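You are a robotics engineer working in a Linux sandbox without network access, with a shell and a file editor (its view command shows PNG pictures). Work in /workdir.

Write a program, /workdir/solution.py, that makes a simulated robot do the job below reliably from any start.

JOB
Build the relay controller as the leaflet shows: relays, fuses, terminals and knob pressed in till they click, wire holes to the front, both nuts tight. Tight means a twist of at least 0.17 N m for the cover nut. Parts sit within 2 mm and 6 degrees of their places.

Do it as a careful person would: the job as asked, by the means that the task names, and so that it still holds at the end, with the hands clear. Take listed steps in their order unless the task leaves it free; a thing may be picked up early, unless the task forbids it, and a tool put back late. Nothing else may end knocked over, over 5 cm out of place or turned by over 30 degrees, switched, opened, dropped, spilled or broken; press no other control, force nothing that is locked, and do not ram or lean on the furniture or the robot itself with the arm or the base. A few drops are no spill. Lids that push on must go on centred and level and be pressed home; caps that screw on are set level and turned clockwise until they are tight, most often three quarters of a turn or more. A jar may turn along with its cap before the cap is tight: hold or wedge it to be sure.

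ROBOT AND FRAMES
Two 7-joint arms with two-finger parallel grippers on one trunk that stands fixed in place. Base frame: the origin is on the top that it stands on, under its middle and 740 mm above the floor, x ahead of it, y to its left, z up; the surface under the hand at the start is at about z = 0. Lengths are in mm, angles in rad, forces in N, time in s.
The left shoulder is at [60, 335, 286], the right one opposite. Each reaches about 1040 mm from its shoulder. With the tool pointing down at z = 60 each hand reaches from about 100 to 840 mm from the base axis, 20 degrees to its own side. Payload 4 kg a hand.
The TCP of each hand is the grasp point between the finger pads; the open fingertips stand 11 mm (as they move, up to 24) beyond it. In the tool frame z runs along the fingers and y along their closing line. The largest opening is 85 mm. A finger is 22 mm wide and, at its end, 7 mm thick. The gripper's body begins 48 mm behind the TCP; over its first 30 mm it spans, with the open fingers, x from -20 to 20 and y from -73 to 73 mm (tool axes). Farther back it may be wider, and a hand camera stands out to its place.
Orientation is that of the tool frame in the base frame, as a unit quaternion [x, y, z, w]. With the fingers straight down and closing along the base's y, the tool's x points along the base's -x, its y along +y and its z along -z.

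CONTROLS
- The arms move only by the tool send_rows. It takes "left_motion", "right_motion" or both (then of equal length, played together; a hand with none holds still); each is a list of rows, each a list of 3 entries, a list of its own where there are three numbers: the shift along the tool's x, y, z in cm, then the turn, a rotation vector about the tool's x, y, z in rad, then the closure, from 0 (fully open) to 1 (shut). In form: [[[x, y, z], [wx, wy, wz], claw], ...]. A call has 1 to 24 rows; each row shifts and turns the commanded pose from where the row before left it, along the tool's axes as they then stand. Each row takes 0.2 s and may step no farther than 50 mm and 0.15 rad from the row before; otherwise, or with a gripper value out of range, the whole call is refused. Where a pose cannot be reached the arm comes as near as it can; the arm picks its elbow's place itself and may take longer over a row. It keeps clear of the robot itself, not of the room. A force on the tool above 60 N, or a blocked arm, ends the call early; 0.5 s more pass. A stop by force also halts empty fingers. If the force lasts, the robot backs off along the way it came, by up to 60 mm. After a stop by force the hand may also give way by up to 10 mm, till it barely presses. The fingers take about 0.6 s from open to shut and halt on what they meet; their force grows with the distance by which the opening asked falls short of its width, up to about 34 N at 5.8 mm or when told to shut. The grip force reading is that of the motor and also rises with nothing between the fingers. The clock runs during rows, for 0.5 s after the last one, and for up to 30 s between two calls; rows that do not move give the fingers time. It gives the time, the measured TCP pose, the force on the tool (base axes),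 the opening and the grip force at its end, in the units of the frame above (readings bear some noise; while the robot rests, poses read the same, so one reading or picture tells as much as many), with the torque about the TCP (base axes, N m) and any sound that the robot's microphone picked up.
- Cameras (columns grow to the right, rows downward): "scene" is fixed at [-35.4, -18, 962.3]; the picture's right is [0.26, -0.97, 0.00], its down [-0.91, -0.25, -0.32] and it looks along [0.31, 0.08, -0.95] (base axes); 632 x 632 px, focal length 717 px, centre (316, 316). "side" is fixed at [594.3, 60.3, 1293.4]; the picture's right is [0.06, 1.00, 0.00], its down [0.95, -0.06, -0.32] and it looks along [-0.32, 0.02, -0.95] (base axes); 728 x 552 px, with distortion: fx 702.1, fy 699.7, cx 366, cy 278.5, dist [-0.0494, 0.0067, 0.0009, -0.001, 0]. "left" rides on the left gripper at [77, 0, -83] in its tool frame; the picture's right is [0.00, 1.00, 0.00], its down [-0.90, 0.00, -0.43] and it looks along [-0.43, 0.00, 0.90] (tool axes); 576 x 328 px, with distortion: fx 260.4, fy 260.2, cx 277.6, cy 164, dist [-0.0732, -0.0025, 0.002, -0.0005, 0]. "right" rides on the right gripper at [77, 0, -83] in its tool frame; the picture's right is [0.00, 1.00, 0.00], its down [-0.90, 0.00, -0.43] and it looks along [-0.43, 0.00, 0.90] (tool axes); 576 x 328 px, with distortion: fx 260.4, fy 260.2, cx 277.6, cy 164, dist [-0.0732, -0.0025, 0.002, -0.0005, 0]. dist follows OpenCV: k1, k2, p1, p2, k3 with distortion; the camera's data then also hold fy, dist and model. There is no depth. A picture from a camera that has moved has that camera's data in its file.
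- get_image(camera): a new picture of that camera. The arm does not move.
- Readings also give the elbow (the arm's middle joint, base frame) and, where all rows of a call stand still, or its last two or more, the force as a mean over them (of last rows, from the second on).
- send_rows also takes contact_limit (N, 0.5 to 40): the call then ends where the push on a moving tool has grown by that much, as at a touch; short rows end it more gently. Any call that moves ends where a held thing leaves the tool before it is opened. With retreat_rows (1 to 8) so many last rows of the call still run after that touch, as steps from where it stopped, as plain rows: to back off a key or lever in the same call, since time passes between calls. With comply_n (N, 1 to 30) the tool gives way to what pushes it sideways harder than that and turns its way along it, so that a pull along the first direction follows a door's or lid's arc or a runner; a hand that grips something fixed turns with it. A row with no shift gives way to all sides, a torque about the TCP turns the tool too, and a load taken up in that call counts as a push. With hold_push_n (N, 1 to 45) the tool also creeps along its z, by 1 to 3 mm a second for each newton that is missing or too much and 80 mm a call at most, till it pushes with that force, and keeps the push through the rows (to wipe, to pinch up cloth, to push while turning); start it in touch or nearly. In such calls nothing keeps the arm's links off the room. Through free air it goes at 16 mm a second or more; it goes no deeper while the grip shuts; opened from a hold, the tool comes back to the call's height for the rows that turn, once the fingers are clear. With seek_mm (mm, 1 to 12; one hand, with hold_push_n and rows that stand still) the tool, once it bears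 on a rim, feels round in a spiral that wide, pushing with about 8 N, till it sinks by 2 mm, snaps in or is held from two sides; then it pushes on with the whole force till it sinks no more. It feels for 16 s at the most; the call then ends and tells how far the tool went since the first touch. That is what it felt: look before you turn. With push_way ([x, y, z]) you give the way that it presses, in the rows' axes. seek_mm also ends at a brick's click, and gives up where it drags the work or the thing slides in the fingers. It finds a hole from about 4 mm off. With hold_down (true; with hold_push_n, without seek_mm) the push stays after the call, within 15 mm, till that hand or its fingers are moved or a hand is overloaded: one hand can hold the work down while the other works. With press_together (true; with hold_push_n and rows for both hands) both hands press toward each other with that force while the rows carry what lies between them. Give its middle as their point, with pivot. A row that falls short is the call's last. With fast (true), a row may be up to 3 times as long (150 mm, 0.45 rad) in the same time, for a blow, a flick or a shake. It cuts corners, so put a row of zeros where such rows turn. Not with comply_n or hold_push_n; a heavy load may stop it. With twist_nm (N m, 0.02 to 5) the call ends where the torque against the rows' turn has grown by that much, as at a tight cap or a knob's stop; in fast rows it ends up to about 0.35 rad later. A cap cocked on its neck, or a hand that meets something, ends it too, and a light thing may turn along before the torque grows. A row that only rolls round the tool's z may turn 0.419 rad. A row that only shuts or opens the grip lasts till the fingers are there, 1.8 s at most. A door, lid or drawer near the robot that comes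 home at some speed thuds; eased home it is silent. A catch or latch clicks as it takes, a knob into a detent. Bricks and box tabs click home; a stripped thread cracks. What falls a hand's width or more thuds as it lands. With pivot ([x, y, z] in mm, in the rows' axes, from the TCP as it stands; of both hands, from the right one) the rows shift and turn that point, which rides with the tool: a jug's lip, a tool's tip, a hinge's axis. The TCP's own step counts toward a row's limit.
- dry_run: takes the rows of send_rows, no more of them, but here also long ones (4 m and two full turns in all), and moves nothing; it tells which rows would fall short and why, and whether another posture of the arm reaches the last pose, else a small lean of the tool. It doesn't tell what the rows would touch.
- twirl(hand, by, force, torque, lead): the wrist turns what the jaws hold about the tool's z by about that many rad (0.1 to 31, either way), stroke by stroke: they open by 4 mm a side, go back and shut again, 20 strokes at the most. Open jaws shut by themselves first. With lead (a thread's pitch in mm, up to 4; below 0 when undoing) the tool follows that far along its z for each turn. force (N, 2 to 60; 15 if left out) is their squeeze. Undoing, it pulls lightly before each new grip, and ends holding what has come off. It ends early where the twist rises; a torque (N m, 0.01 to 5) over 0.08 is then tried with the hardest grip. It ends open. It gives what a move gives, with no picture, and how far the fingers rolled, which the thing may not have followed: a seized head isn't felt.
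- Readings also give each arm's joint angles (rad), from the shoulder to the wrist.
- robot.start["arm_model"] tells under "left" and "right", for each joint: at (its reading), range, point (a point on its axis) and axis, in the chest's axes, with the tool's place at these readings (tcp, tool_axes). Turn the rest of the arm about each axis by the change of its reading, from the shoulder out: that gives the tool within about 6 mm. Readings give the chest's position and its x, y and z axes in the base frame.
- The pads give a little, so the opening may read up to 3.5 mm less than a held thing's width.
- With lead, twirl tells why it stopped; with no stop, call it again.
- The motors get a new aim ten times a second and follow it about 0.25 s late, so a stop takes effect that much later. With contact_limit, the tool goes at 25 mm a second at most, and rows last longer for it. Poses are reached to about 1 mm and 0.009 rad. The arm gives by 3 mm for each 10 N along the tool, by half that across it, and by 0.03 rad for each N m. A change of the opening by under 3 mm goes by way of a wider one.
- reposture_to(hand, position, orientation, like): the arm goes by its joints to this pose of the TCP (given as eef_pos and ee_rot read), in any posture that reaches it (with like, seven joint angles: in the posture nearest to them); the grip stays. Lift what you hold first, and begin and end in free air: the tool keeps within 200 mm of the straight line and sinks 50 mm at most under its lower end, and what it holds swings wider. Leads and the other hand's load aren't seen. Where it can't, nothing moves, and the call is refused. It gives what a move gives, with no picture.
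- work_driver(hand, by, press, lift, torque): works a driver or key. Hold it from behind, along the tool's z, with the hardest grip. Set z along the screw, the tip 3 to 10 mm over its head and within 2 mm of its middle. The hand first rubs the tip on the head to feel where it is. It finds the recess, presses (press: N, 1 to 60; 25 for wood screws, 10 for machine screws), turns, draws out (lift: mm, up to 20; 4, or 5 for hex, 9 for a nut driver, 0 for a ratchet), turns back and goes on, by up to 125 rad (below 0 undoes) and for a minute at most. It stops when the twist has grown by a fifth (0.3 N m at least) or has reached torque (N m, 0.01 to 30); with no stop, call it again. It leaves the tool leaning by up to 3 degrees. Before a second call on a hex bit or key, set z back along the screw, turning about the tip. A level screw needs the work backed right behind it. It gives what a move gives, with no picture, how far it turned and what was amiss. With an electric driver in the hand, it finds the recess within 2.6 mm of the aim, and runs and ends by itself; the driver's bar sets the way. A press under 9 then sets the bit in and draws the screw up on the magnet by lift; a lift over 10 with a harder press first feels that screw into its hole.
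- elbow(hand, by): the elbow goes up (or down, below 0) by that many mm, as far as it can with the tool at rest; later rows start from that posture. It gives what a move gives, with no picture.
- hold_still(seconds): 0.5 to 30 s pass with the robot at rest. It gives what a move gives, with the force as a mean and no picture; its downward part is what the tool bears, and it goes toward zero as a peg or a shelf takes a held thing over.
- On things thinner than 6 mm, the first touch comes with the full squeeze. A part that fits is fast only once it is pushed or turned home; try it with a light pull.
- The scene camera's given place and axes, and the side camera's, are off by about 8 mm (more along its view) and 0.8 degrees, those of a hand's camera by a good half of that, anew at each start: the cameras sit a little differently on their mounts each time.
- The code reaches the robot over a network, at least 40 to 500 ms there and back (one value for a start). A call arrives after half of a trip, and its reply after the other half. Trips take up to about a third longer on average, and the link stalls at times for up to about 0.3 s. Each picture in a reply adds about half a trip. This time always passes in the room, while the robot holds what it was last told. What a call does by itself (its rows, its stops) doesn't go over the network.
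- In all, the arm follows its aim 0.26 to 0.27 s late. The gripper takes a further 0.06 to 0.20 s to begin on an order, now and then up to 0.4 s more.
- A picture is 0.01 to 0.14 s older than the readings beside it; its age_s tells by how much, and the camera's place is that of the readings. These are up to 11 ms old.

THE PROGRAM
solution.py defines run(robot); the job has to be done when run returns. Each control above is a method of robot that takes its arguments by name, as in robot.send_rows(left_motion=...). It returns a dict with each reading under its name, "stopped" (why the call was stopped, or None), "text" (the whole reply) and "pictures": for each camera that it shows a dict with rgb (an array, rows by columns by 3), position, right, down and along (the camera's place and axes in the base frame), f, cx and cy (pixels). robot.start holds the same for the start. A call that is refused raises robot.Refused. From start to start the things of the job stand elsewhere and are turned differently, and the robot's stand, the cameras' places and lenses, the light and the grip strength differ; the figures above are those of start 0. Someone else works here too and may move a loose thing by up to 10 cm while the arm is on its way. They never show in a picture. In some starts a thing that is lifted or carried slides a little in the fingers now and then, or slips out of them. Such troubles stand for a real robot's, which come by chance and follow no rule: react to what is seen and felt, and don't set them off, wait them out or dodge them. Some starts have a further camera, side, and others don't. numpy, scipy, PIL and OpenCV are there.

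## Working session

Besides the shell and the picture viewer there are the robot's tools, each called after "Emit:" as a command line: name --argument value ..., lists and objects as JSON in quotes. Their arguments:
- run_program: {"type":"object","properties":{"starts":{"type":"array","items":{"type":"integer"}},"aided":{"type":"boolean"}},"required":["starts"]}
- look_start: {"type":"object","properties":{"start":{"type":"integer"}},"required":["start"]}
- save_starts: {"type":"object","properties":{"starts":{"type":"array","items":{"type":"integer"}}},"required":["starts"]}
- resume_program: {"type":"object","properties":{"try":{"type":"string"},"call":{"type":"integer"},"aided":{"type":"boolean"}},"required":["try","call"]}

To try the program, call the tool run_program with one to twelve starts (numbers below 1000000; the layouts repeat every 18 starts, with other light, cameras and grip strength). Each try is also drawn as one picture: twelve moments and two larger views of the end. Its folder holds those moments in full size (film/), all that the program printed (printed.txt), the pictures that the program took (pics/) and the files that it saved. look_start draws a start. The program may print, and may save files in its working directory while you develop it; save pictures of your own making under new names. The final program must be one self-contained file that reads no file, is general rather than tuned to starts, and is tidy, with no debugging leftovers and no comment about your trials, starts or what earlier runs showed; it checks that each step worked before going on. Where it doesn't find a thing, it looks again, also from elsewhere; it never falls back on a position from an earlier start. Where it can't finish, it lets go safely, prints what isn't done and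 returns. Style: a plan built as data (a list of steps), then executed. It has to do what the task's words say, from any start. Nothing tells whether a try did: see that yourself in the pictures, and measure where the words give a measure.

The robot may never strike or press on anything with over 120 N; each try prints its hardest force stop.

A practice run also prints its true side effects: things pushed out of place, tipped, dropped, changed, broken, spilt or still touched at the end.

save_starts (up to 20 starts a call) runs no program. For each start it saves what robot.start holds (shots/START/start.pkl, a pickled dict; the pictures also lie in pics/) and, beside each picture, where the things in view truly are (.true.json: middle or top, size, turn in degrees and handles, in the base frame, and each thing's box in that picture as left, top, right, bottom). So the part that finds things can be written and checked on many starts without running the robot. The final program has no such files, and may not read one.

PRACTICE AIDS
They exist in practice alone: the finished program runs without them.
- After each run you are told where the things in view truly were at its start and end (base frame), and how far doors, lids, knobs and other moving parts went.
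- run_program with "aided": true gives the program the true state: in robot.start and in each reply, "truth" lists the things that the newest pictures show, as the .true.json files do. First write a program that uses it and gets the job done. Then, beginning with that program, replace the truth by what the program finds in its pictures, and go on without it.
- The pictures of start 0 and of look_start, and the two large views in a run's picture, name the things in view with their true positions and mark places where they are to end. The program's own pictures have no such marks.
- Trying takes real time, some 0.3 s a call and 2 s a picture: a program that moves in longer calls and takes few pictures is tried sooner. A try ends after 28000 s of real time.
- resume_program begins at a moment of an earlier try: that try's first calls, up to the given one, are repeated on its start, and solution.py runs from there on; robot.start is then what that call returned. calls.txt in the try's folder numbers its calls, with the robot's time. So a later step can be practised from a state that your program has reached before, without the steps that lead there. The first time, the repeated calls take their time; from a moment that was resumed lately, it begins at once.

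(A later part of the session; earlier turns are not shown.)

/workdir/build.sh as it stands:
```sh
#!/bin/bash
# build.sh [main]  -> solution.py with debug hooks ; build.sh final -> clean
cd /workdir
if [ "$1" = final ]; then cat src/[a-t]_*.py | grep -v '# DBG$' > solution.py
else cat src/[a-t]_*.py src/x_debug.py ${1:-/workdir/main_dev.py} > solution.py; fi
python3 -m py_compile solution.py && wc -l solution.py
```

```bash
cd /workdir; ./build.sh /workdir/main_aim.py; cat src/h_job.py | head -300
```

```text
2274 solution.py


# ---------------------------------------------------------------- looking

SLIDING = np.array([0.01, 0.01, 0.01, 5, 0.1, 5])  # how a small part may move between the pads, in the tool's axes
SWINGING = np.array([0.01, 0.2, 0.01, 5, 0.1, 5])
OVERVIEW = ((300, 330), (470, 320), (470, 90), (300, 10), (390, 200))
CLOSER_LOOKS = ((250, 130), (430, 420), (320, 470), (560, 250), (400, -40))


def aimed_at(point, R, distance):
    """The tool pose with this orientation whose camera has the point in its middle, so far away."""
    return frame(point - R @ (distance * MOUNT[:3, 2] + MOUNT[:3, 3]), R)


class Lookout:
    """Keeps the scene up to date with the hand cameras."""

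    def __init__(self, hands, scene):
        self.hands, self.scene = hands, scene
        self.surveys = 0
        self.phantoms = []  # where a closer look or the fingers have found nothing

    def look_from(self, hand, T):
        hand.go(T)
        return hand.look()

    def raised_clear(self, hand, poses):
        """Those of the poses that the arm can take, raised as far as the things below demand."""
        heights, body = widened(self.scene.heights(), 8), hand.body()
        poses = [shifted(T, max(0, 15 - clearance(heights, T, body)) * Z) for T in poses]
        return [T for T in poses if hand.strain(T) < np.inf]

    def looks(self, hand, poses, enough=np.inf):
        """Pictures from those of these poses that the arm gets to."""
        views = []
        for T in self.raised_clear(hand, poses):
            if len(views) < enough:
                with suppress(Blocked):
                    views.append(self.look_from(hand, T))
        return views

    def overviews(self, spots, height):
        """Pictures of each hand's half of the table, from slightly different places at each survey."""
        aside = 14 * np.sin(self.surveys * np.array([2.4, 1.3, 0]))
        return [view for hand in self.hands for view in self.looks(hand, [
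            frame(aside + (x, y * hand.outward, height), downward(np.pi / 2 * hand.outward, rad(12))) for x, y in spots])]

    def round_the_plate(self, hand, distance):
        return self.looks(hand, [aimed_at(self.scene.plate[:3, 3], downward(rad(yaw) * hand.outward, rad(lean)), distance)
                                 for yaw, lean in ((40, 14), (120, -12), (210, -10), (150, 12), (70, -12), (0, 12))])

    def side_views(self, hand, thing, R, count):
        """Pictures of a thing from beside a tool orientation; they show a terminal's wire holes if they can."""
        R = swing(R[:, 2], -Z) @ R
        distance = 175 if thing.kind in SMALL else 250
        options = [aimed_at(thing.middle, turn(rad(yaw) * Z) @ turn(rad(roll) * R[:, 0]) @ R, distance)
                   for yaw, roll in ((60, 0), (-60, 0), (0, 22), (0, -22), (110, 0), (-110, 0), (180, 0))]
        front = thing.pose[:3, 0] * (thing.kind in WIRE_HOLES)
        return self.looks(hand, sorted(self.raised_clear(hand, options), key=lambda T: (
            hand.strain(T) + T[2, 3] / 100 - 3 * T[:3, 2] @ front + 0.1 * gap(T, frame(R=R))[1])), count)

    def calibrate(self, hand):
        """Learns how the camera sits on the hand from pictures of the bare plate taken from all round."""
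        shape, hand.lens.mount = SHAPES["plate"], MOUNT
        seen = [(view, see_plate(view, shape)) for view in self.round_the_plate(hand, 215)]
        seen = [(view, plate.pose) for view, plate in seen if plate and gap(plate.pose, self.scene.plate)[0] < 35]
        if len(seen) < 4:
            raise Trouble("the plate is not seen from enough sides")
        views, poses = zip(*seen)
        plate = calibrate(hand.lens, views, shape, poses, PLATE_TOP)
        log("calibrated", hand.side, len(views), ps(plate), support(views, shape, plate), (inv(MOUNT) @ hand.lens.mount)[:3, 3], np.degrees(turn_vector(inv(MOUNT) @ hand.lens.mount)), hand.lens.offset)  # DBG
        if support(views, shape, plate) < 0.7:
            hand.lens.mount = MOUNT
            raise Trouble("the pictures of the plate do not agree")
        self.scene.plate, hand.lens.doubt = plate, 4
        return list(views)

    def find_controller(self, views):
        """Looks for the controller anywhere on the table; False if it is not seen."""
        scene = self.scene
        seen = [see_plate(view, scene.build) for view in views]
        seen += [see_large(view, "cover") for view in views if any(kind == "cover" for kind, _ in scene.fitted)]
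        plate = best_of(seen)
        if plate:
            scene.plate = level((*plate.pose[:2, 3], PLATE_TOP), yaw_of(plate.pose))
        return bool(plate)

    def measure_controller(self, views):
        """Brings the controller's pose up to date; False if it is not seen where it was."""
        scene = self.scene
        guesses = [scene.plate @ level((0, 0, 0), yaw) for yaw in (-0.03, 0, 0.03)]
        poses = [fit(views, scene.build, T, LYING) for T in (scene.plate, match(views, scene.build, None, guesses, 7)[0][1])]
        borne, T = max(((support(views, scene.build, T), T) for T in poses), key=lambda entry: entry[0])
        log("controller", ps(T), "%.2f" % borne)  # DBG
        scene.plate = T if borne > 0.45 else scene.plate
        return borne > 0.45

    def set_up(self, views):
        """Finds the plate, maps the ground and calibrates both cameras; gives the pictures that this takes."""
        if not self.find_controller(views):
            raise Trouble("the plate is not in sight")
        for hand in self.hands:
            hand.lens.balance_on([view for view in views if view.lens is hand.lens], self.scene.plate)
        self.scene.map_ground(views)
        return [view for hand in self.hands[::-1] for view in self.calibrate(hand)]

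    def survey(self, steps, thorough=False):
        """Finds the controller and the parts for the first of these steps afresh; if thorough, those for all."""
        scene, close, wanted = self.scene, [], [step.kind for step in steps]
        views = self.overviews(OVERVIEW, 290) + (self.overviews(CLOSER_LOOKS, 220) if thorough else [])
        self.surveys += 1
        if not scene.mapped:
            close = self.set_up(views)
        elif not self.measure_controller(views) and self.find_controller(views):
            self.measure_controller(views)
        small = [kind for kind in wanted if kind in SMALL and (kind == wanted[0] or thorough or not scene.mapped)]
        before, scene.things = scene.things, [thing for thing in scene.things if thing.kind in SMALL and thing.kind not in small]
        for kind in [kind for kind in wanted if kind not in SMALL]:
            guesses = [old.pose for old in before if old.kind == kind] + [scene.plate @ frame(steps[0].place)] * (kind == wanted[0])
            thing = scene.sight_large(views, kind, guesses)
            if not thing and not thorough:
                views, thorough = views + self.overviews(CLOSER_LOOKS, 220), True
                thing = scene.sight_large(views, kind)
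            scene.things += filter(None, [thing])
        if not scene.mapped:
            scene.map_ground(views)
            scene.mapped = True
        self.enter(scene.sight(views + close, small), small)
        self.look_further(steps[0], small, views + close)
        for thing in scene.things: log("seen", thing.kind, "%.2f" % thing.score, thing.middle, ps(thing.pose), "askew" * thing.askew)  # DBG

    def real(self, kind):
        return [thing for thing in self.scene.all_of(kind) if all(norm(thing.middle - spot) > 12 for spot in self.phantoms)]

    def lacks(self, kind, wanted):
        return len(self.real(kind)) < wanted.count(kind)

    def look_further(self, step, wanted, views):
        """Looks for a missing small part in its place, around the controller, and lying askew on anything."""
        scene, kind = self.scene, step.kind
        if self.lacks(kind, wanted):
            close = self.round_the_plate(self.hands[self.surveys % 2], 200)
            self.measure_controller(close)
            self.enter(filter(None, [scene.sight_in_place(close, kind, step.place)]), wanted)
            self.enter(scene.sight(close, [kind]), wanted)
            if self.lacks(kind, wanted):
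                self.enter(filter(None, [scene.search(views + close, kind)]), wanted)

    def enter(self, things, wanted):
        """Adds new things to the scene, doubtful ones only while some of their kind are missing."""
        for thing in things:
            if thing.score > 0.6 or self.lacks(thing.kind, wanted):
                self.scene.things.append(thing)

    def find_again(self, hand, thing, views):
        """Brings a thing's entry up to date with this hand's new pictures."""
        scene = self.scene
        scene.things.remove(thing)
        if thing.kind in SMALL:
            seen = scene.sight(views, [thing.kind], thing.middle, 130, 0.75)
            new = max(seen, key=lambda new: new.score - norm(new.middle - thing.middle) / 400, default=None)
            if not new or new.score < 0.5 or thing.askew:
                askew = scene.search(views, thing.kind, thing.middle, 18)
                new = best_of([new, askew], scene.least_score)
        else:
            new = scene.sight_large(views, thing.kind, [thing.pose])
        if not new:
            self.phantoms.append(thing.middle)
            raise Trouble(f"the {thing.kind} is no longer where it was")
        log("found", new.kind, "%.2f" % new.score, ps(new.pose), "moved", new.middle - thing.middle, "askew" * new.askew)  # DBG
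        scene.things.append(new)
        if new.kind in BLADES:
            self.orient(hand, new, thing, views)
        return new

    def orient(self, hand, thing, before, views):
        """Settles which way round a plug-in part is; unless it plainly stands upright, it is looked at from all round."""
        pose = min(ways_round(thing), key=lambda T: gap(T, before.pose)[1])
        if not (before.oriented and gap(pose, before.pose)[0] < 8 and gap(pose, before.pose)[1] < 0.3):
            (score, pose), (next_score, _) = self.scene.rank_ways_round(views, thing)[:2]
            if pose[2, 2] < 0.95 or score < next_score + 0.4:
                views = views + self.looks(hand, [aimed_at(thing.middle, downward(yaw, rad(-15)), 170)
                                                  for yaw in rad(np.arange(-30, 300, 60)) * hand.outward])
                pose = self.scene.rank_ways_round(views, thing)[0][1]
        if gap(pose, thing.pose)[1] > 0.1:
            thing.pose = fit(views, thing.shape, pose, FREE if thing.askew else STANDING, (2, 2))
        thing.oriented = True

    def measure_load(self, hand, view):
        """Updates how the load sits in the fingers: it may have slid down or, more rarely, swung between the pads."""
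        load, tool = hand.load, view.tool_pose
        small, colour = load.kind in SMALL, None if load.kind == "spacer" else COLOUR_OF[load.kind]
        views = [view.with_fingers() if small else view]
        down = unit(-(tool + hand.origin.pose @ inv(load.pose))[2, :3] * (1, 0, 1))
        pivot = frame((0, 0, fingertip(hand.width) - 5))

        def best(pitches, slack):
            guesses = [tool @ pivot @ frame(R=turn(rad(pitch) * Y)) @ inv(pivot) @ shifted(load.pose, by * down)
                       for pitch in pitches for by in (0, 3, 6, 9)]
            poses = guesses[:1] + [T for _, T in match(views, load.shape, colour, guesses, 3, tool[:3, [0, 2]].T)[:3]]
            poses = [fit(views, load.shape, T, slack if small else FREE, (3, 3, 2, 2), tool[:3, :3]) for T in poses]
            scores = [score_of(views, load.shape, colour, T) + 0.04 * (T is poses[0]) for T in poses]
            return max(scores), inv(tool) @ poses[int(np.argmax(scores))]

        score, seen = best([0], SLIDING)
        swung_score, swung = best([-7, 7, -14, 14, -22, 22], SWINGING)
        has_swung = swung_score > score + (0.12 if small else 0) and load.kind != "nut"
        log("load", load.kind, "%.2f swung %.2f %.1f" % (score, swung_score, np.degrees(turn_vector(swung @ inv(load.pose))[1])), "SWUNG" * bool(has_swung), end=" ")  # DBG
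        score, seen = (swung_score, swung) if has_swung else (score, seen)
        middle = (0, 0, SIZES[load.kind][2] / 2)
        slide, sight = apply(seen, middle) - apply(load.pose, middle), unit(apply(load.pose, middle) - MOUNT[:3, 3])
        across = unit(np.cross(Y, sight))  # one picture tells little along its line of sight
        log("slide", slide, "across %.2f along %.2f" % (slide @ across, slide @ sight), "turn", np.degrees(turn_vector(seen @ inv(load.pose))))  # DBG
        if score < 0.44:
            return
        if not small:
            load.pose = seen
        elif has_swung:
            load.pose = shifted(seen, -np.clip(slide @ sight, 0, 4) * sight)
        elif abs(slide @ across) > 1.1 and abs(down @ across) > 0.3:
            load.pose = shifted(load.pose, np.clip(slide @ across / (down @ across), -6, 10) * down)

    def confirm(self, hand, step):
        """Checks in a picture that the part of this step is in its place."""
        part = Thing(step.kind, self.scene.plate @ frame(step.place))

        def shown_by(view):
            T = match([view], part.shape, None, [self.scene.plate @ frame(step.place)], 2)[0][1]
            T = fit([view], part.shape, T, LYING / 20, (2, 2))
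            log("confirm", step.kind, "%.2f" % score_of([view], part.shape, None, T))  # DBG
            return score_of([view], part.shape, None, T) > 0.35

        if not shown_by(hand.look()):
            views = self.side_views(hand, part, hand.pose[:3, :3], 3)
            if not (self.measure_controller(views) and any(map(shown_by, views))):
                raise Trouble(f"the {step.kind} is not seen in its place")


# ---------------------------------------------------------------- the job

ATTEMPTS = 8
NUT_TORQUE, NUT_PITCH, NUT_TRAVEL = 0.25, 1.0, 6.0
NUT_HOLD = 30.6  # height of the TCP above a nut's base at which the fingers pass over the knob's shaft


class Job:
    def __init__(self, robot):
        self.scene = Scene()
        self.hands = left, right = [Hand(robot, side, self.scene) for side in ("left", "right")]
        left.other, right.other = right, left
        self.lookout = Lookout(self.hands, self.scene)
        self.clear_views = []  # of the controller, taken before a large part hides it
        self.tried = []  # where parts have been sought for the present step
        self.maybe_there = False  # a part has been on its way to the place of the present step

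    # Taking a part

    def target_site(self, step, margin=1, without=None):
        poses = likenesses(step.kind, self.scene.plate @ frame(step.place))
        return Site(self.scene, step.kind, poses, (3, 2), margin, without, leeway=9.5 * (step.kind == "spacer"), upright=step.kind == "nut")

    def plan_carry(self, thing, target):
        """The carry that takes a thing to its target or towards it, and whether it gets there."""
        held = target.holding(thing.pose)
        thing.pose = thing.pose if held is None else held
        known = held is not None or not thing.askew
        carry = known and choose_carry(self.hands, thing.kind, source_site(self.scene, thing), target)
        return (carry, True) if carry else (choose_stopover(self.hands, self.scene, thing, target), False)

    def choose_part(self, kind):
        """The part to take next: first one that lies on the controller, last one that has given trouble."""
        def merit(thing):
            in_the_way = (abs(apply(inv(self.scene.plate), thing.middle)[:2]) < (58, 87)).all()
            tried = sum(norm(thing.middle - spot) < 15 for spot in self.tried)
            return thing.score + 0.1 * thing.pose[2, 2] + 0.7 * in_the_way - 0.3 * tried

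        if not self.scene.all_of(kind):
            raise Trouble(f"no {kind} is in sight")
        thing = max(self.scene.all_of(kind), key=merit)
        self.tried.append(thing.middle)
        return thing

    def fetch(self, step):
        """Grips a part for this step in a way that suits its place; gives the hand that holds it."""
        thing = self.choose_part(step.kind)
        for _ in range(7):
            carry, direct = self.pick_up(thing, self.target_site(step, without=thing))
            if direct:
                return carry.hand
            carry.hand.lift()
            thing = self.put_down(carry.hand, carry.leaving)
        raise Trouble(f"the {step.kind} cannot be brought into a good grip")

    def feel_for(self, step):
        """Grips a part that an earlier attempt has left in its place unseen; gives the hand that holds it, or None."""
        thing = Thing(step.kind, self.scene.plate @ frame(step.place))
        if not self.maybe_there or any(norm((seen.middle - thing.middle)[:2]) < 20 for seen in self.lookout.real(step.kind)):
            return None
        self.maybe_there = False
```

```bash
cd /workdir; sed -n 301,600p src/h_job.py; cat src/i_run.py src/g_plan.py
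```

```text
        carry = choose_carry(self.hands, step.kind, source_site(self.scene, thing), self.target_site(step))
        with suppress(Trouble):
            if carry:
                view = self.lookout.look_from(carry.hand, shifted(carry.taking.pose @ carry.grip.pose, 80 * Z))
                before = self.scene.plate
                self.lookout.measure_controller([view])
                self.take(carry.hand, thing, carry.grip, carry.taking._replace(pose=self.scene.plate @ inv(before) @ carry.taking.pose))
                return carry.hand
        return None

    def pick_up(self, thing, target):
        """Looks at a thing from close by until it is sure how to take it, and grips it."""
        scene, lookout = self.scene, self.lookout
        carry, direct = self.plan_carry(thing, target)
        views = []
        for _ in range(7):
            hand = carry.hand if carry else self.hands[int(thing.middle[1] < 0)]
            T = carry.taking.pose @ carry.grip.pose if carry else frame(thing.middle, hand.at_ease[:3, :3])
            log("carry", direct, hand.side, carry and "%.2f %s w%.0f c%.2f" % (carry.cost, pt(carry.grip.pose), *carry.grip[1:]), "at", pt(T), "to", carry and pt(carry.leaving.pose @ carry.grip.pose))  # DBG
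            hover = shifted(T, (max(solid[:, 2].max() for solid in thing.solids()) + 50 - T[2, 3]) * Z)
            if views and not carry:
                self.nudge_clear(thing)
                raise Trouble(f"no grip on the {thing.kind} was free")
            if views and gap(hover, hand.pose)[0] < 20 and gap(hover, hand.pose)[1] < 0.4:
                self.take(hand, thing, carry.grip, carry.taking)
                scene.things.remove(thing)
                return carry, direct
            hand.claw = 0.0
            if carry and thing.kind not in SMALL:
                R = (carry.leaving.pose @ carry.grip.pose)[:3, :3]
                self.clear_views = lookout.looks(hand, [aimed_at(scene.plate[:3, 3] + 25 * Z, R, 200)])
            plain = carry and T[2, 2] < -0.9 and not thing.askew
            views = lookout.side_views(hand, thing, T[:3, :3], 1 if plain else 2)
            try:
                views += [lookout.look_from(hand, hover)] if carry or not views else []
            except Blocked:
                (carry, direct), views = self.plan_carry(thing, target), []
                continue
            before, thing = thing, lookout.find_again(hand, thing, views)
            same = carry and norm(thing.middle - before.middle) < 5 and not (direct and thing.askew)
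            kept = same and target.holding(thing.pose) is None and source_site(scene, thing, 0).stance(hand, carry.grip, T)
            if kept and kept.cost < carry.taking.cost + 1 and gap(kept.pose @ carry.grip.pose, T)[1] < 0.2:
                carry = carry._replace(taking=kept)
            else:
                carry, direct = self.plan_carry(thing, target)
        raise Trouble(f"the {thing.kind} cannot be reached")

    def nudge_clear(self, thing):
        """Pushes a small part that is hemmed in out into the open, with the shut fingertips."""
        nudge = thing.kind in SMALL and choose_nudge(self.hands, self.scene, thing)
        if nudge:
            hand, T, by = nudge
            log("nudge", hand.side, pt(T), by)  # DBG
            hand.claw = 1.0
            hand.go(shifted(T, 30 * Z))
            hand.settle(shifted(T, 30 * Z), 0.8)
            if hand.lower_to(T[2, 3], 2, 3):
                hand.shift(by, 5, contact_limit=3)
                hand.shift(-3 * unit(by))
            hand.shift(45 * Z, 12)

    def take(self, hand, thing, grip, stance):
        T = stance.pose @ grip.pose
        above = shifted(T, (min(14.0, SIZES[thing.kind][2]) + 4) * Z)
        hand.claw, hand.aim = 1 - stance.opening / OPEN, hand.pose
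        hand.move(frame((*T[:2, 3], hand.aim[2, 3]), T[:3, :3]))
        free = hand.move(above, 12, contact_limit=8)
        if free:
            hand.settle(above, 0.9)
            free = hand.lower_to(T[2, 3], 6) or hand.pose[2, 3] < T[2, 3] + 1.5
        if free:
            hand.settle(T, 0.9)
            hand.open_to(0)
        if not free or abs(hand.width - grip.width) > 2.5:
            hand.let_go(max(stance.opening, hand.width + 6))
            hand.shun(T)
            self.lookout.phantoms.append(thing.middle)
            raise Trouble(f"the fingers missed the {thing.kind}")
        planned = inv(grip.pose)
        hand.load = Thing(thing.kind, shifted(planned, (inv(hand.pose) @ stance.pose - planned)[:3, 3] * (1, 0, 1)))
        hand.held_width, hand.origin = hand.width, stance

    def put_down(self, hand, stance):
        """Sets the load down at a stance; gives it as a loose thing."""
        load = hand.load
        T = stance.pose @ inv(load.pose)
        self.lookout.measure_load(hand, self.lookout.look_from(hand, shifted(T, 50 * Z)))
        T = shifted(T, (stance.pose - T @ load.pose)[:3, 3])
        if hand.move(shifted(T, 14 * Z), 10, contact_limit=4):
            hand.settle(shifted(T, 14 * Z), 0.6)
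            hand.lower_to(T[2, 3] - 4, 3, 2)
        hand.let_go(stance.opening)
        self.scene.things.append(Thing(load.kind, stance.pose, oriented=True))
        return self.scene.things[-1]

    def spare_stance(self, hand):
        """Where to set down a load that has been gripped in its place, should it not go in."""
        for spot in self.scene.free_spots(hand.load, hand.pose[1, 3]):
            pose = frame(spot, hand.origin.pose[:3, :3])
            if hand.strain(pose @ inv(hand.load.pose)) < 2:
                return hand.origin._replace(pose=pose)
        return hand.origin

    # Fitting it

    def stance_for(self, hand, step):
        grip = Grip(inv(hand.load.pose), hand.held_width, 0)
        stance = self.target_site(step).stance(hand, grip, hand.pose) or self.target_site(step, 0).stance(hand, grip, hand.pose)
        if not stance:
            raise Trouble(f"the {step.kind} cannot be fitted the way it is held")
        return stance

    def approach(self, hand, step, stance):
        """Brings the load to just above its guide, led by a picture of both; gives the tool's final pose and stance."""
        scene, load = self.scene, hand.load
        goal = inv(scene.plate) @ stance.pose
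        high, rise = max(step.entry + 22, STUD_TOP + 14) - step.place[2], step.entry + 8 - step.place[2]
        view = self.lookout.look_from(hand, shifted(stance.pose @ inv(load.pose), high * Z))
        before = load.pose
        self.lookout.measure_load(hand, view)
        views = [view.without(solids_of(load.shape, view.tool_pose @ load.pose), 3)] + self.clear_views * (step.kind not in SMALL)
        if not self.lookout.measure_controller(views):
            raise Trouble("the controller is not where it was")
        if gap(before, load.pose)[1] > rad(5):
            stance = self.stance_for(hand, step)
            goal = inv(scene.plate) @ stance.pose
        T = scene.plate @ goal @ inv(load.pose)
        hand.move(shifted(T, high * Z))
        if not hand.move(shifted(T, rise * Z), 10, contact_limit=5):
            hand.move(shifted(T, high * Z))
            hand.check_load()
            raise Trouble(f"the {step.kind} has met something on its way down")
        hand.settle(shifted(T, rise * Z), 0.5, apply(load.pose, [(0, 0, 0)] if step.kind in SMALL else [(*stud, 0) for stud in STUDS]))
        hand.check_load()
        return T, stance

    def above(self, hand, T):
        """How far the tool is above a pose."""
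        log("  short of the seat by", (hand.pose - T)[:3, 3], "turned", np.degrees(turn_vector(hand.pose @ inv(T))))  # DBG
        hand.check_load()
        return (hand.pose - T)[2, 3]

    def urge(self, hand, T, force, seek):
        """Pushes a part that has stopped short; only if it does not give way is its guide felt for."""
        before = self.above(hand, T)
        hand.push(force)
        if self.above(hand, T) > before - 2:
            hand.push(force, seek_mm=seek)

    def slip_on(self, hand, T, stance):
        for urged in range(3):
            if urged:
                self.urge(hand, T, 8, 4)
            hand.lower_to(T[2, 3] + stance.lift + 0.5, 4)
            if self.above(hand, T) < max(stance.lift + 1.5, 9.5):
                return True
        return False

    def lower_over_studs(self, hand, T, stance):
        for urged in range(5):
            if urged:
                self.urge(hand, T, 9, 3)
            hand.lower_to(T[2, 3] - 2, 5)
            if self.above(hand, T) < 1.5:
                return True
        return False

    def click_in(self, hand, T, stance):
        """Presses till the part clicks; one that is found in its place may have clicked at an earlier attempt."""
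        self.scene.clicked &= self.above(hand, T) < 2.5
        hand.lower_to(T[2, 3] - 3, 4, 3)
        for force, seek in ((22, {}), (18, {"seek_mm": 3}), (30, {})):
            if self.above(hand, T) < 13 and not self.scene.clicked:
                hand.push(force, 8, **seek)
        self.scene.clicked &= self.above(hand, T) < 7
        return self.scene.clicked

    def screw_on(self, hand, T, stance):
        hand.lower_to(T[2, 3] - 3, 3, 3)
        for seek in ({}, {"seek_mm": 3}):
            if self.above(hand, T) > (NUT_TRAVEL + 3 if seek else 3):
                hand.push(5, **seek)
        start = self.above(hand, T)
        if start > NUT_TRAVEL + 6:
            return False
        base, hand.load = (hand.pose @ hand.load.pose)[:3, 3] - start * Z, None
        for call in range(8):
            if call or start < 3:
                hand.aim = hand.pose
                hand.open_to(37)
                height = NUT_HOLD + max(1.8, min(start, NUT_TRAVEL) - 1.9 * call)
                hand.move(frame(base + height * Z, swing(hand.aim[:3, 2], -Z) @ hand.aim[:3, :3]))
            hand.command("twirl", hand=hand.side, by=12, force=20, torque=NUT_TORQUE, lead=NUT_PITCH)
            hand.aim = hand.pose
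            self.above(hand, T)  # DBG
            if "shut on nothing" in hand.reading["text"]:
                break
            if "rose to the torque" in hand.reading["text"]:
                if self.height_by_touch(hand) < base[2] + SIZES["nut"][2] + 2.5:
                    return True
                hand.move(frame(base + (NUT_HOLD + 4) * Z, hand.aim[:3, :3]), 6, contact_limit=5)
                hand.command("twirl", hand=hand.side, by=-15, force=30, lead=-NUT_PITCH)
                break
        hand.let_go(40)
        raise Trouble("the nut does not run down its thread")

    def height_by_touch(self, hand):
        """Feels for the top of what stands between the open fingers, and ends above it with open fingers."""
        hand.shift(16 * Z, 8)
        hand.open_to(0)
        hand.lower_to(hand.pose[2, 3] - 20, 3, 2)
        top = hand.pose[2, 3] - fingertip(0)
        log("  top felt at", top - PLATE_TOP)  # DBG
        hand.shift(8 * Z, 8)
        hand.open_to(37)
        return top

    def carry_out(self, step):
        felt = self.feel_for(step)
        hand, fit_it = felt or self.fetch(step), getattr(self, step.action.replace(" ", "_"))
        in_place = self.target_site(step).holding(hand.pose @ hand.load.pose) is not None
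        if in_place:
            hand.origin = self.spare_stance(hand)
        else:
            hand.lift()
        self.maybe_there = step.kind in SMALL
        for _ in range(1 if felt else 3):
            stance = self.stance_for(hand, step)
            if in_place:
                T, in_place = shifted(hand.pose, (stance.pose - hand.pose @ hand.load.pose)[2, 3] * Z), False
            else:
                T, stance = self.approach(hand, step, stance)
            if fit_it(hand, T, stance):
                hand.let_go(max(stance.opening, hand.width))
                if step.action == "slip on":  # the other actions are checked by feel and sound
                    self.lookout.confirm(hand, step)
                self.scene.fitted += ((step.kind, step.place),)
                return
            hand.aim = hand.pose
            hand.shift((step.entry + 14 - step.place[2] - self.above(hand, T)) * Z, 5)
        hand.shun(T)
        raise Trouble(f"the {step.kind} does not go into its place")

    def free_hands(self):
        """Puts back what a hand still holds."""
        for hand in self.hands:
            if hand.load:
                with suppress(Trouble):
                    self.put_down(hand, hand.origin)
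            if hand.load:
                with suppress(Trouble):
                    hand.unload()

    def complete(self, steps):
        """Tries the first of these steps until it is done, looking at the table afresh after each trouble."""
        step, self.tried = steps[0], []
        self.maybe_there = self.scene.clicked = False
        for attempt in range(ATTEMPTS):
            self.scene.least_score = LEAST_SCORE - 0.012 * attempt
            try:
                if attempt or not self.scene.mapped:
                    self.lookout.survey(steps, attempt in (2, 4, 6))
                self.carry_out(step)
                return True
            except (Trouble, ValueError, cv2.error) as trouble:  # the latter two: pictures that cannot be evaluated
                print(f"{step.action} {step.kind}: {trouble}")
                log("TROUBLE", step.kind, trouble, "" if isinstance(trouble, Trouble) else traceback.format_exc())  # DBG
                self.free_hands()
        return False

    def withdraw(self):
        for hand in sorted(self.hands, key=lambda hand: hand.pose[2, 3]):
            with suppress(Trouble):
                hand.park()


def run(robot):
    job = Job(robot)
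    left = list(PLAN)
    while left and job.complete(left):
        left.pop(0)
    job.withdraw()
    if left:
        print("Not done:", ", ".join(f"{step.action} {step.kind}" for step in left))
    else:
        print("The relay controller is built.")


# ---------------------------------------------------------------- the plan

# place: where the part's origin ends in the plate's frame; entry: the height at which it first meets its guide.
Step = namedtuple("Step", "action kind place entry")

BOARD_TOP = 13.6
PLUGGED = BOARD_TOP + 5.8

PLAN = [
    *(Step("slip on", "spacer", (x, y, 0.0), PIN_TOP) for x, y in PINS),
    Step("lower over studs", "board", (0, 0, BOARD_TOP), STUD_TOP + 1.6),
    *(Step("click in", kind, (x, y, PLUGGED), BOARD_TOP + SOCKET_TOP + 4) for kind, places in SOCKETS.items() for x, y in places),
    Step("lower over studs", "cover", (0, 0, 0.0), STUD_TOP - 10),
    *(Step("screw on", "nut", (x, y, 58.0), STUD_TOP) for x, y in STUDS),
    Step("click in", "knob", (*SHAFT, 60.0), BOARD_TOP + SHAFT_TOP),
]
```

Emit:
run_program --starts '[127,137,139,141]' --aided true

```text
start 127: the program ran to its end; ended at 4374 s after 1777 calls; force stops 0; side effects: none; picture: runs/024_start127/film.png
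truly, at the start (base frame, mm): spacer middle [171.0, -41.0, 6.0], turned 8.0 degrees; spacer middle [447.0, -241.0, 14.0], turned -6.0 degrees; spacer middle [454.0, -128.0, 14.0], turned -17.0 degrees; spacer middle [174.0, 156.0, 6.0], turned 103.0 degrees; controller board middle [221.0, 287.0, 43.0], turned 96.0 degrees; controller cover middle [407.0, 317.0, 37.0], turned -91.0 degrees; plug-in relay middle [410.0, -85.0, 26.0], turned -90.0 degrees; plug-in relay middle [410.0, -145.0, 26.0], turned -90.0 degrees; plug-in relay middle [410.0, -205.0, 26.0], turned -90.0 degrees; green terminal middle [290.0, -85.0, 25.0], turned -90.0 degrees; green terminal middle [290.0, -145.0, 25.0], turned -90.0 degrees; supply terminal middle [290.0, -205.0, 25.0], turned -90.0 degrees; red fuse middle [350.0, -85.0, 24.0], turned -90.0 degrees; blue fuse middle [350.0, -145.0, 24.0], turned -90.0 degrees; cover nut middle [240.0, 104.0, 15.0], turned -90.0 degrees; cover nut middle [240.0, 36.0, 15.0], turned -90.0 degrees
truly, at the end (base frame, mm): spacer middle [283.0, 140.0, 22.0], turned -25.0 degrees; spacer middle [353.0, 120.0, 22.0], turned -18.0 degrees; spacer middle [340.0, 18.0, 22.0], turned -22.0 degrees; spacer middle [267.0, 17.0, 22.0], turned 151.0 degrees; controller board middle [311.0, 75.0, 58.0], turned -97.0 degrees; controller cover middle [311.0, 74.0, 45.0], turned -98.0 degrees; plug-in relay middle [317.0, 119.0, 47.0], turned -97.0 degrees; plug-in relay middle [314.0, 92.0, 48.0], turned -97.0 degrees; plug-in relay middle [310.0, 65.0, 48.0], turned -97.0 degrees; green terminal middle [280.0, 105.0, 47.0], turned -98.0 degrees; green terminal middle [273.0, 53.0, 48.0], turned -96.0 degrees; supply terminal middle [347.0, 134.0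, 35.0], turned -101.0 degrees; red fuse middle [347.0, 70.0, 46.0], turned 83.0 degrees; blue fuse middle [343.0, 40.0, 47.0], turned 82.0 degrees; cover nut middle [320.0, 142.0, 81.0], turned -78.0 degrees; cover nut middle [302.0, 7.0, 81.0], turned -155.0 degrees
click in relay: the relay has slipped out of the fingers
click in blue fuse: the blue fuse has slipped out of the fingers
click in blue fuse: the blue fuse does not go into its place
click in blue fuse: the right arm refuses: it found no way there; nothing moved
click in blue fuse: the blue fuse cannot be reached
click in red fuse: the red fuse has slipped out of the fingers
click in supply terminal: the supply terminal has slipped out of the fingers
click in supply terminal: no supply terminal is in sight
click in supply terminal: the supply terminal is no longer where it was
click in supply terminal: no supply terminal is in sight
click in supply terminal: no supply terminal is in sight
click in supply terminal: the supply terminal is no longer where it was
click in supply terminal: no supply terminal is in sight
click in supply terminal: the supply terminal is no longer where it was
Not done 12
lower over studs cover: the cover does not go into its place
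lower over studs cover: the cover does not go into its place
lower over studs cover: the cover does not go into its place
screw on nut: the fingers missed the nut
click in knob: the knob has slipped out of the fingers

start 137: the program ran to its end; ended at 2299 s after 996 calls; force stops 0; side effects: none; picture: runs/024_start137/film.png
truly, at the start (base frame, mm): spacer middle [479.0, 23.0, 6.0], turned 58.0 degrees; spacer middle [478.0, 217.0, 6.0], turned 168.0 degrees; spacer middle [253.0, -126.0, 14.0], turned 24.0 degrees; spacer middle [192.0, 163.0, 6.0], turned -110.0 degrees; controller board middle [210.0, 346.0, 40.0], turned 65.0 degrees; controller cover middle [396.0, 285.0, 37.0], turned -90.0 degrees; plug-in relay middle [410.0, -85.0, 26.0], turned -90.0 degrees; plug-in relay middle [410.0, -145.0, 26.0], turned -90.0 degrees; plug-in relay middle [410.0, -205.0, 26.0], turned -90.0 degrees; green terminal middle [290.0, -85.0, 25.0], turned -90.0 degrees; green terminal middle [290.0, -145.0, 25.0], turned -90.0 degrees; supply terminal middle [290.0, -205.0, 25.0], turned -90.0 degrees; red fuse middle [350.0, -85.0, 24.0], turned -90.0 degrees; blue fuse middle [350.0, -145.0, 24.0], turned -90.0 degrees; cover nut middle [240.0, 104.0, 15.0], turned -90.0 degrees; cover nut middle [240.0, 36.0, 15.0], turned -90.0 degrees
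truly, at the end (base frame, mm): spacer middle [368.0, 20.0, 22.0], turned 95.0 degrees; spacer middle [296.0, 8.0, 22.0], turned -154.0 degrees; spacer middle [365.0, 124.0, 22.0], turned 29.0 degrees; spacer middle [292.0, 131.0, 22.0], turned -114.0 degrees; controller board middle [330.0, 71.0, 57.0], turned -88.0 degrees; controller cover middle [330.0, 70.0, 45.0], turned -88.0 degrees; plug-in relay middle [329.0, 115.0, 47.0], turned -89.0 degrees; plug-in relay middle [329.0, 88.0, 47.0], turned -89.0 degrees; plug-in relay middle [330.0, 62.0, 47.0], turned -89.0 degrees; green terminal middle [296.0, 44.0, 46.0], turned -88.0 degrees; green terminal middle [294.0, 96.0, 45.0], turned -89.0 degrees; supply terminal middle [364.0, 101.0, 45.0], turned -89.0 degrees; red fuse middle [366.0, 72.0, 45.0], turned 91.0 degrees; blue fuse middle [367.0, 42.0, 45.0], turned 92.0 degrees; cover nut middle [332.0, 3.0, 81.0], turned -114.0 degrees; cover nut middle [328.0, 139.0, 81.0], turned -113.0 degrees
click in relay: the relay has slipped out of the fingers
click in blue fuse: the blue fuse has slipped out of the fingers
click in blue fuse: no grip on the blue fuse was free
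click in red fuse: the red fuse has slipped out of the fingers
click in green terminal: the green terminal has slipped out of the fingers
click in knob: the knob has slipped out of the fingers

start 139: the program ran to its end; ended at 3323 s after 1512 calls; force stops 0; side effects: none; picture: runs/024_start139/film.png
truly, at the start (base frame, mm): spacer middle [428.0, 326.0, 6.0], turned 17.0 degrees; spacer middle [113.0, 183.0, 6.0], turned 148.0 degrees; spacer middle [313.0, -168.0, 14.0], turned 154.0 degrees; spacer middle [265.0, -163.0, 14.0], turned -43.0 degrees; controller board middle [198.0, 482.0, 40.0], turned 117.0 degrees; controller cover middle [346.0, 385.0, 37.0], turned -90.0 degrees; plug-in relay middle [360.0, 15.0, 26.0], turned -90.0 degrees; plug-in relay middle [360.0, -45.0, 26.0], turned -90.0 degrees; plug-in relay middle [360.0, -105.0, 26.0], turned -90.0 degrees; green terminal middle [240.0, 15.0, 25.0], turned -90.0 degrees; green terminal middle [240.0, -45.0, 25.0], turned -90.0 degrees; supply terminal middle [240.0, -105.0, 25.0], turned -90.0 degrees; red fuse middle [300.0, 15.0, 24.0], turned -90.0 degrees; blue fuse middle [300.0, -45.0, 24.0], turned -90.0 degrees; cover nut middle [190.0, 204.0, 15.0], turned -90.0 degrees; cover nut middle [185.0, 150.0, 15.0], turned -99.0 degrees
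truly, at the end (base frame, mm): spacer middle [243.0, 108.0, 22.0], turned 13.0 degrees; spacer middle [245.0, 232.0, 22.0], turned 129.0 degrees; spacer middle [317.0, 222.0, 22.0], turned -159.0 degrees; spacer middle [316.0, 117.0, 22.0], turned -77.0 degrees; controller board middle [281.0, 170.0, 57.0], turned -90.0 degrees; controller cover middle [280.0, 170.0, 45.0], turned -91.0 degrees; plug-in relay middle [281.0, 161.0, 47.0], turned 90.0 degrees; plug-in relay middle [281.0, 215.0, 47.0], turned -89.0 degrees; plug-in relay middle [281.0, 188.0, 47.0], turned -89.0 degrees; green terminal middle [246.0, 196.0, 46.0], turned -90.0 degrees; green terminal middle [245.0, 145.0, 45.0], turned -89.0 degrees; supply terminal middle [316.0, 200.0, 45.0], turned -90.0 degrees; red fuse middle [317.0, 170.0, 45.0], turned -88.0 degrees; blue fuse middle [220.0, 72.0, 13.0], turned -90.0 degrees; cover nut middle [280.0, 102.0, 81.0], turned -100.0 degrees; cover nut middle [281.0, 238.0, 81.0], turned -115.0 degrees
slip on spacer: the spacer is no longer where it was
click in relay: the right arm refuses: it found no way there; nothing moved
click in relay: the relay has slipped out of the fingers
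click in blue fuse: the blue fuse has slipped out of the fingers
click in blue fuse: no grip on the blue fuse was free
click in blue fuse: no grip on the blue fuse was free
click in blue fuse: no grip on the blue fuse was free
click in blue fuse: no grip on the blue fuse was free
click in blue fuse: no grip on the blue fuse was free
click in blue fuse: no grip on the blue fuse was free
click in blue fuse: no grip on the blue fuse was free
Not done 8
click in red fuse: the red fuse has slipped out of the fingers
click in green terminal: the green terminal has slipped out of the fingers
click in green terminal: the green terminal cannot be fitted the way it is held
click in green terminal: the green terminal has slipped out of the fingers
click in knob: the knob has slipped out of the fingers

start 141: the program ran to its end; ended at 3230 s after 1411 calls; force stops 0; side effects: none; picture: runs/024_start141/film.png
truly, at the start (base frame, mm): spacer middle [478.0, 224.0, 6.0], turned 93.0 degrees; spacer middle [419.0, -110.0, 14.0], turned -142.0 degrees; spacer middle [207.0, -169.0, 6.0], turned -6.0 degrees; spacer middle [98.0, -58.0, 6.0], turned -23.0 degrees; controller board middle [248.0, 189.0, 45.0], turned -53.0 degrees; controller cover middle [396.0, 185.0, 37.0], turned -90.0 degrees; plug-in relay middle [410.0, -185.0, 26.0], turned -90.0 degrees; plug-in relay middle [410.0, -245.0, 26.0], turned -90.0 degrees; plug-in relay middle [410.0, -305.0, 26.0], turned -90.0 degrees; green terminal middle [290.0, -185.0, 25.0], turned -90.0 degrees; green terminal middle [290.0, -245.0, 25.0], turned -90.0 degrees; supply terminal middle [290.0, -305.0, 25.0], turned -90.0 degrees; red fuse middle [350.0, -185.0, 24.0], turned -90.0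 degrees; blue fuse middle [350.0, -245.0, 24.0], turned -90.0 degrees; cover nut middle [226.0, -42.0, 15.0], turned -159.0 degrees; cover nut middle [221.0, -127.0, 15.0], turned -6.0 degrees
truly, at the end (base frame, mm): spacer middle [366.0, -82.0, 22.0], turned 94.0 degrees; spacer middle [366.0, 23.0, 22.0], turned -114.0 degrees; spacer middle [295.0, 33.0, 22.0], turned -5.0 degrees; spacer middle [294.0, -91.0, 22.0], turned -98.0 degrees; controller board middle [330.0, -30.0, 57.0], turned -90.0 degrees; controller cover middle [330.0, -30.0, 45.0], turned -90.0 degrees; plug-in relay middle [330.0, 15.0, 47.0], turned -90.0 degrees; plug-in relay middle [330.0, -39.0, 47.0], turned -90.0 degrees; plug-in relay middle [330.0, -12.0, 47.0], turned -90.0 degrees; green terminal middle [295.0, -56.0, 45.0], turned -90.0 degrees; green terminal middle [295.0, -4.0, 45.0], turned -90.0 degrees; supply terminal middle [365.0, 0.0, 45.0], turned -90.0 degrees; red fuse middle [366.0, -30.0, 45.0], turned 90.0 degrees; blue fuse middle [341.0, -132.0, 13.0], turned -82.0 degrees; cover nut middle [330.0, -97.0, 81.0], turned 175.0 degrees; cover nut middle [330.0, 39.0, 81.0], turned -29.0 degrees
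click in relay: the relay has slipped out of the fingers
click in relay: the fingers missed the relay
click in blue fuse: the blue fuse has slipped out of the fingers
click in blue fuse: no grip on the blue fuse was free
click in blue fuse: no grip on the blue fuse was free
click in blue fuse: no grip on the blue fuse was free
click in blue fuse: no grip on the blue fuse was free
click in blue fuse: no grip on the blue fuse was free
click in blue fuse: no grip on the blue fuse was free
click in blue fuse: no grip on the blue fuse was free
Not done 8
click in red fuse: the red fuse has slipped out of the fingers
click in green terminal: the green terminal has slipped out of the fingers
click in knob: the knob has slipped out of the fingers
click in knob: the knob is no longer where it was
click in knob: the knob does not go into its place
```

```bash
cd /workdir; ls -la runs/024_start127 runs/024_start137 | head -80; cat show.sh; uptime
```

```text
runs/024_start127:
total 122796
drwxr-xr-x  4 agent agent      4096 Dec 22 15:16 .
drwxr-xr-x 83 agent agent      4096 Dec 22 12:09 ..
-rw-r--r--  1 agent agent     40946 Jan  1  1970 calls.txt
drwxr-xr-x  2 agent agent      4096 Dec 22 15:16 film
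-rw-r--r--  1 agent agent   1090615 Jan  1  1970 film.png
-rw-r--r--  1 agent agent    187938 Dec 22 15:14 log.txt
drwxr-xr-x  2 agent agent     36864 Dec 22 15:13 pics
-rw-r--r--  1 agent agent 123453599 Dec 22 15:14 pics.pkl
-rw-r--r--  1 agent agent      1190 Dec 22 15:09 printed.txt
-rw-r--r--  1 agent agent    117996 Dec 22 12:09 solution.py
-rw-r--r--  1 agent agent     41312 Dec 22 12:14 state_01.b64
-rw-r--r--  1 agent agent     41380 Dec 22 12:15 state_02.b64
-rw-r--r--  1 agent agent     41444 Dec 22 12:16 state_03.b64
-rw-r--r--  1 agent agent     41484 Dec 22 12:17 state_04.b64
-rw-r--r--  1 agent agent     41484 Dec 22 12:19 state_05.b64
-rw-r--r--  1 agent agent     41516 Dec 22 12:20 state_06.b64
-rw-r--r--  1 agent agent     41516 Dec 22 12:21 state_07.b64
-rw-r--r--  1 agent agent     42168 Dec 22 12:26 state_08.b64
-rw-r--r--  1 agent agent     46588 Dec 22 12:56 state_09.b64
-rw-r--r--  1 agent agent     47672 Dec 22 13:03 state_10.b64
-rw-r--r--  1 agent agent     47712 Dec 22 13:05 state_11.b64
-rw-r--r--  1 agent agent     47640 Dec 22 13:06 state_12.b64
-rw-r--r--  1 agent agent     51860 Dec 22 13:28 state_13.b64
-rw-r--r--  1 agent agent     53780 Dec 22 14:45 state_14.b64
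-rw-r--r--  1 agent agent     54352 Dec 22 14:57 state_15.b64
-rw-r--r--  1 agent agent     54376 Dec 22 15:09 state_16.b64

runs/024_start137:
total 64944
drwxr-xr-x  4 agent agent     4096 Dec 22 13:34 .
drwxr-xr-x 83 agent agent     4096 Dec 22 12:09 ..
-rw-r--r--  1 agent agent    22229 Jan  1  1970 calls.txt
drwxr-xr-x  2 agent agent     4096 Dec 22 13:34 film
-rw-r--r--  1 agent agent  1150307 Jan  1  1970 film.png
-rw-r--r--  1 agent agent   104795 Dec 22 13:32 log.txt
drwxr-xr-x  2 agent agent    20480 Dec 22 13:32 pics
-rw-r--r--  1 agent agent 64721842 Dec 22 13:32 pics.pkl
-rw-r--r--  1 agent agent      369 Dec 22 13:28 printed.txt
-rw-r--r--  1 agent agent   117996 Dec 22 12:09 solution.py
-rw-r--r--  1 agent agent    15820 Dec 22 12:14 state_01.b64
-rw-r--r--  1 agent agent    15920 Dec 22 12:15 state_02.b64
-rw-r--r--  1 agent agent    15956 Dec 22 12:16 state_03.b64
-rw-r--r--  1 agent agent    16040 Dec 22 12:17 state_04.b64
-rw-r--r--  1 agent agent    16012 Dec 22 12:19 state_05.b64
-rw-r--r--  1 agent agent    16056 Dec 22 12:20 state_06.b64
-rw-r--r--  1 agent agent    17304 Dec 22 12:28 state_07.b64
-rw-r--r--  1 agent agent    17324 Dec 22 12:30 state_08.b64
-rw-r--r--  1 agent agent    19556 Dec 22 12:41 state_09.b64
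-rw-r--r--  1 agent agent    21072 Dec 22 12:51 state_10.b64
-rw-r--r--  1 agent agent    21752 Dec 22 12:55 state_11.b64
-rw-r--r--  1 agent agent    21760 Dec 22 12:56 state_12.b64
-rw-r--r--  1 agent agent    21768 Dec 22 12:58 state_13.b64
-rw-r--r--  1 agent agent    21784 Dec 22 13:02 state_14.b64
-rw-r--r--  1 agent agent    21768 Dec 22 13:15 state_15.b64
-rw-r--r--  1 agent agent    21792 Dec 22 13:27 state_16.b64
#!/bin/bash
# show.sh RUN STEP [N] -> the step's log without moves; picture numbers folded
python3 - "$@" <<'PY'
import sys,glob,re
run,step=sys.argv[1],sys.argv[2];N=int(sys.argv[3]) if len(sys.argv)>3 else 45
blk=[b for b in open(glob.glob(f'/workdir/runs/{run}*/log.txt')[0]).read().split('===== ') if b.split()[0]==step][0]
kind=' '.join(blk.split('(')[0].split()[1:]);out=[];pics=[]
for l in blk.split('\n'):
    if 'PIC' in l: pics.append(l.split()[1]+l.split()[-1]);continue
    if l.startswith('   #') and not re.search('TOUCH|push=|twirl|heard|left the',l): continue
    if l.startswith('seen') and kind not in l or l.startswith('controller') or l.startswith('STATE'): continue
    if pics: out.append('  pics '+(' '.join(pics) if len(pics)<5 else pics[0]+'..'+pics[-1]));pics=[]
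    out.append(l[:190])
print('\n'.join(out[:N]))
PY
 15:17:19 up  3:15,  0 users,  load average: 0.00, 0.02, 0.00
```

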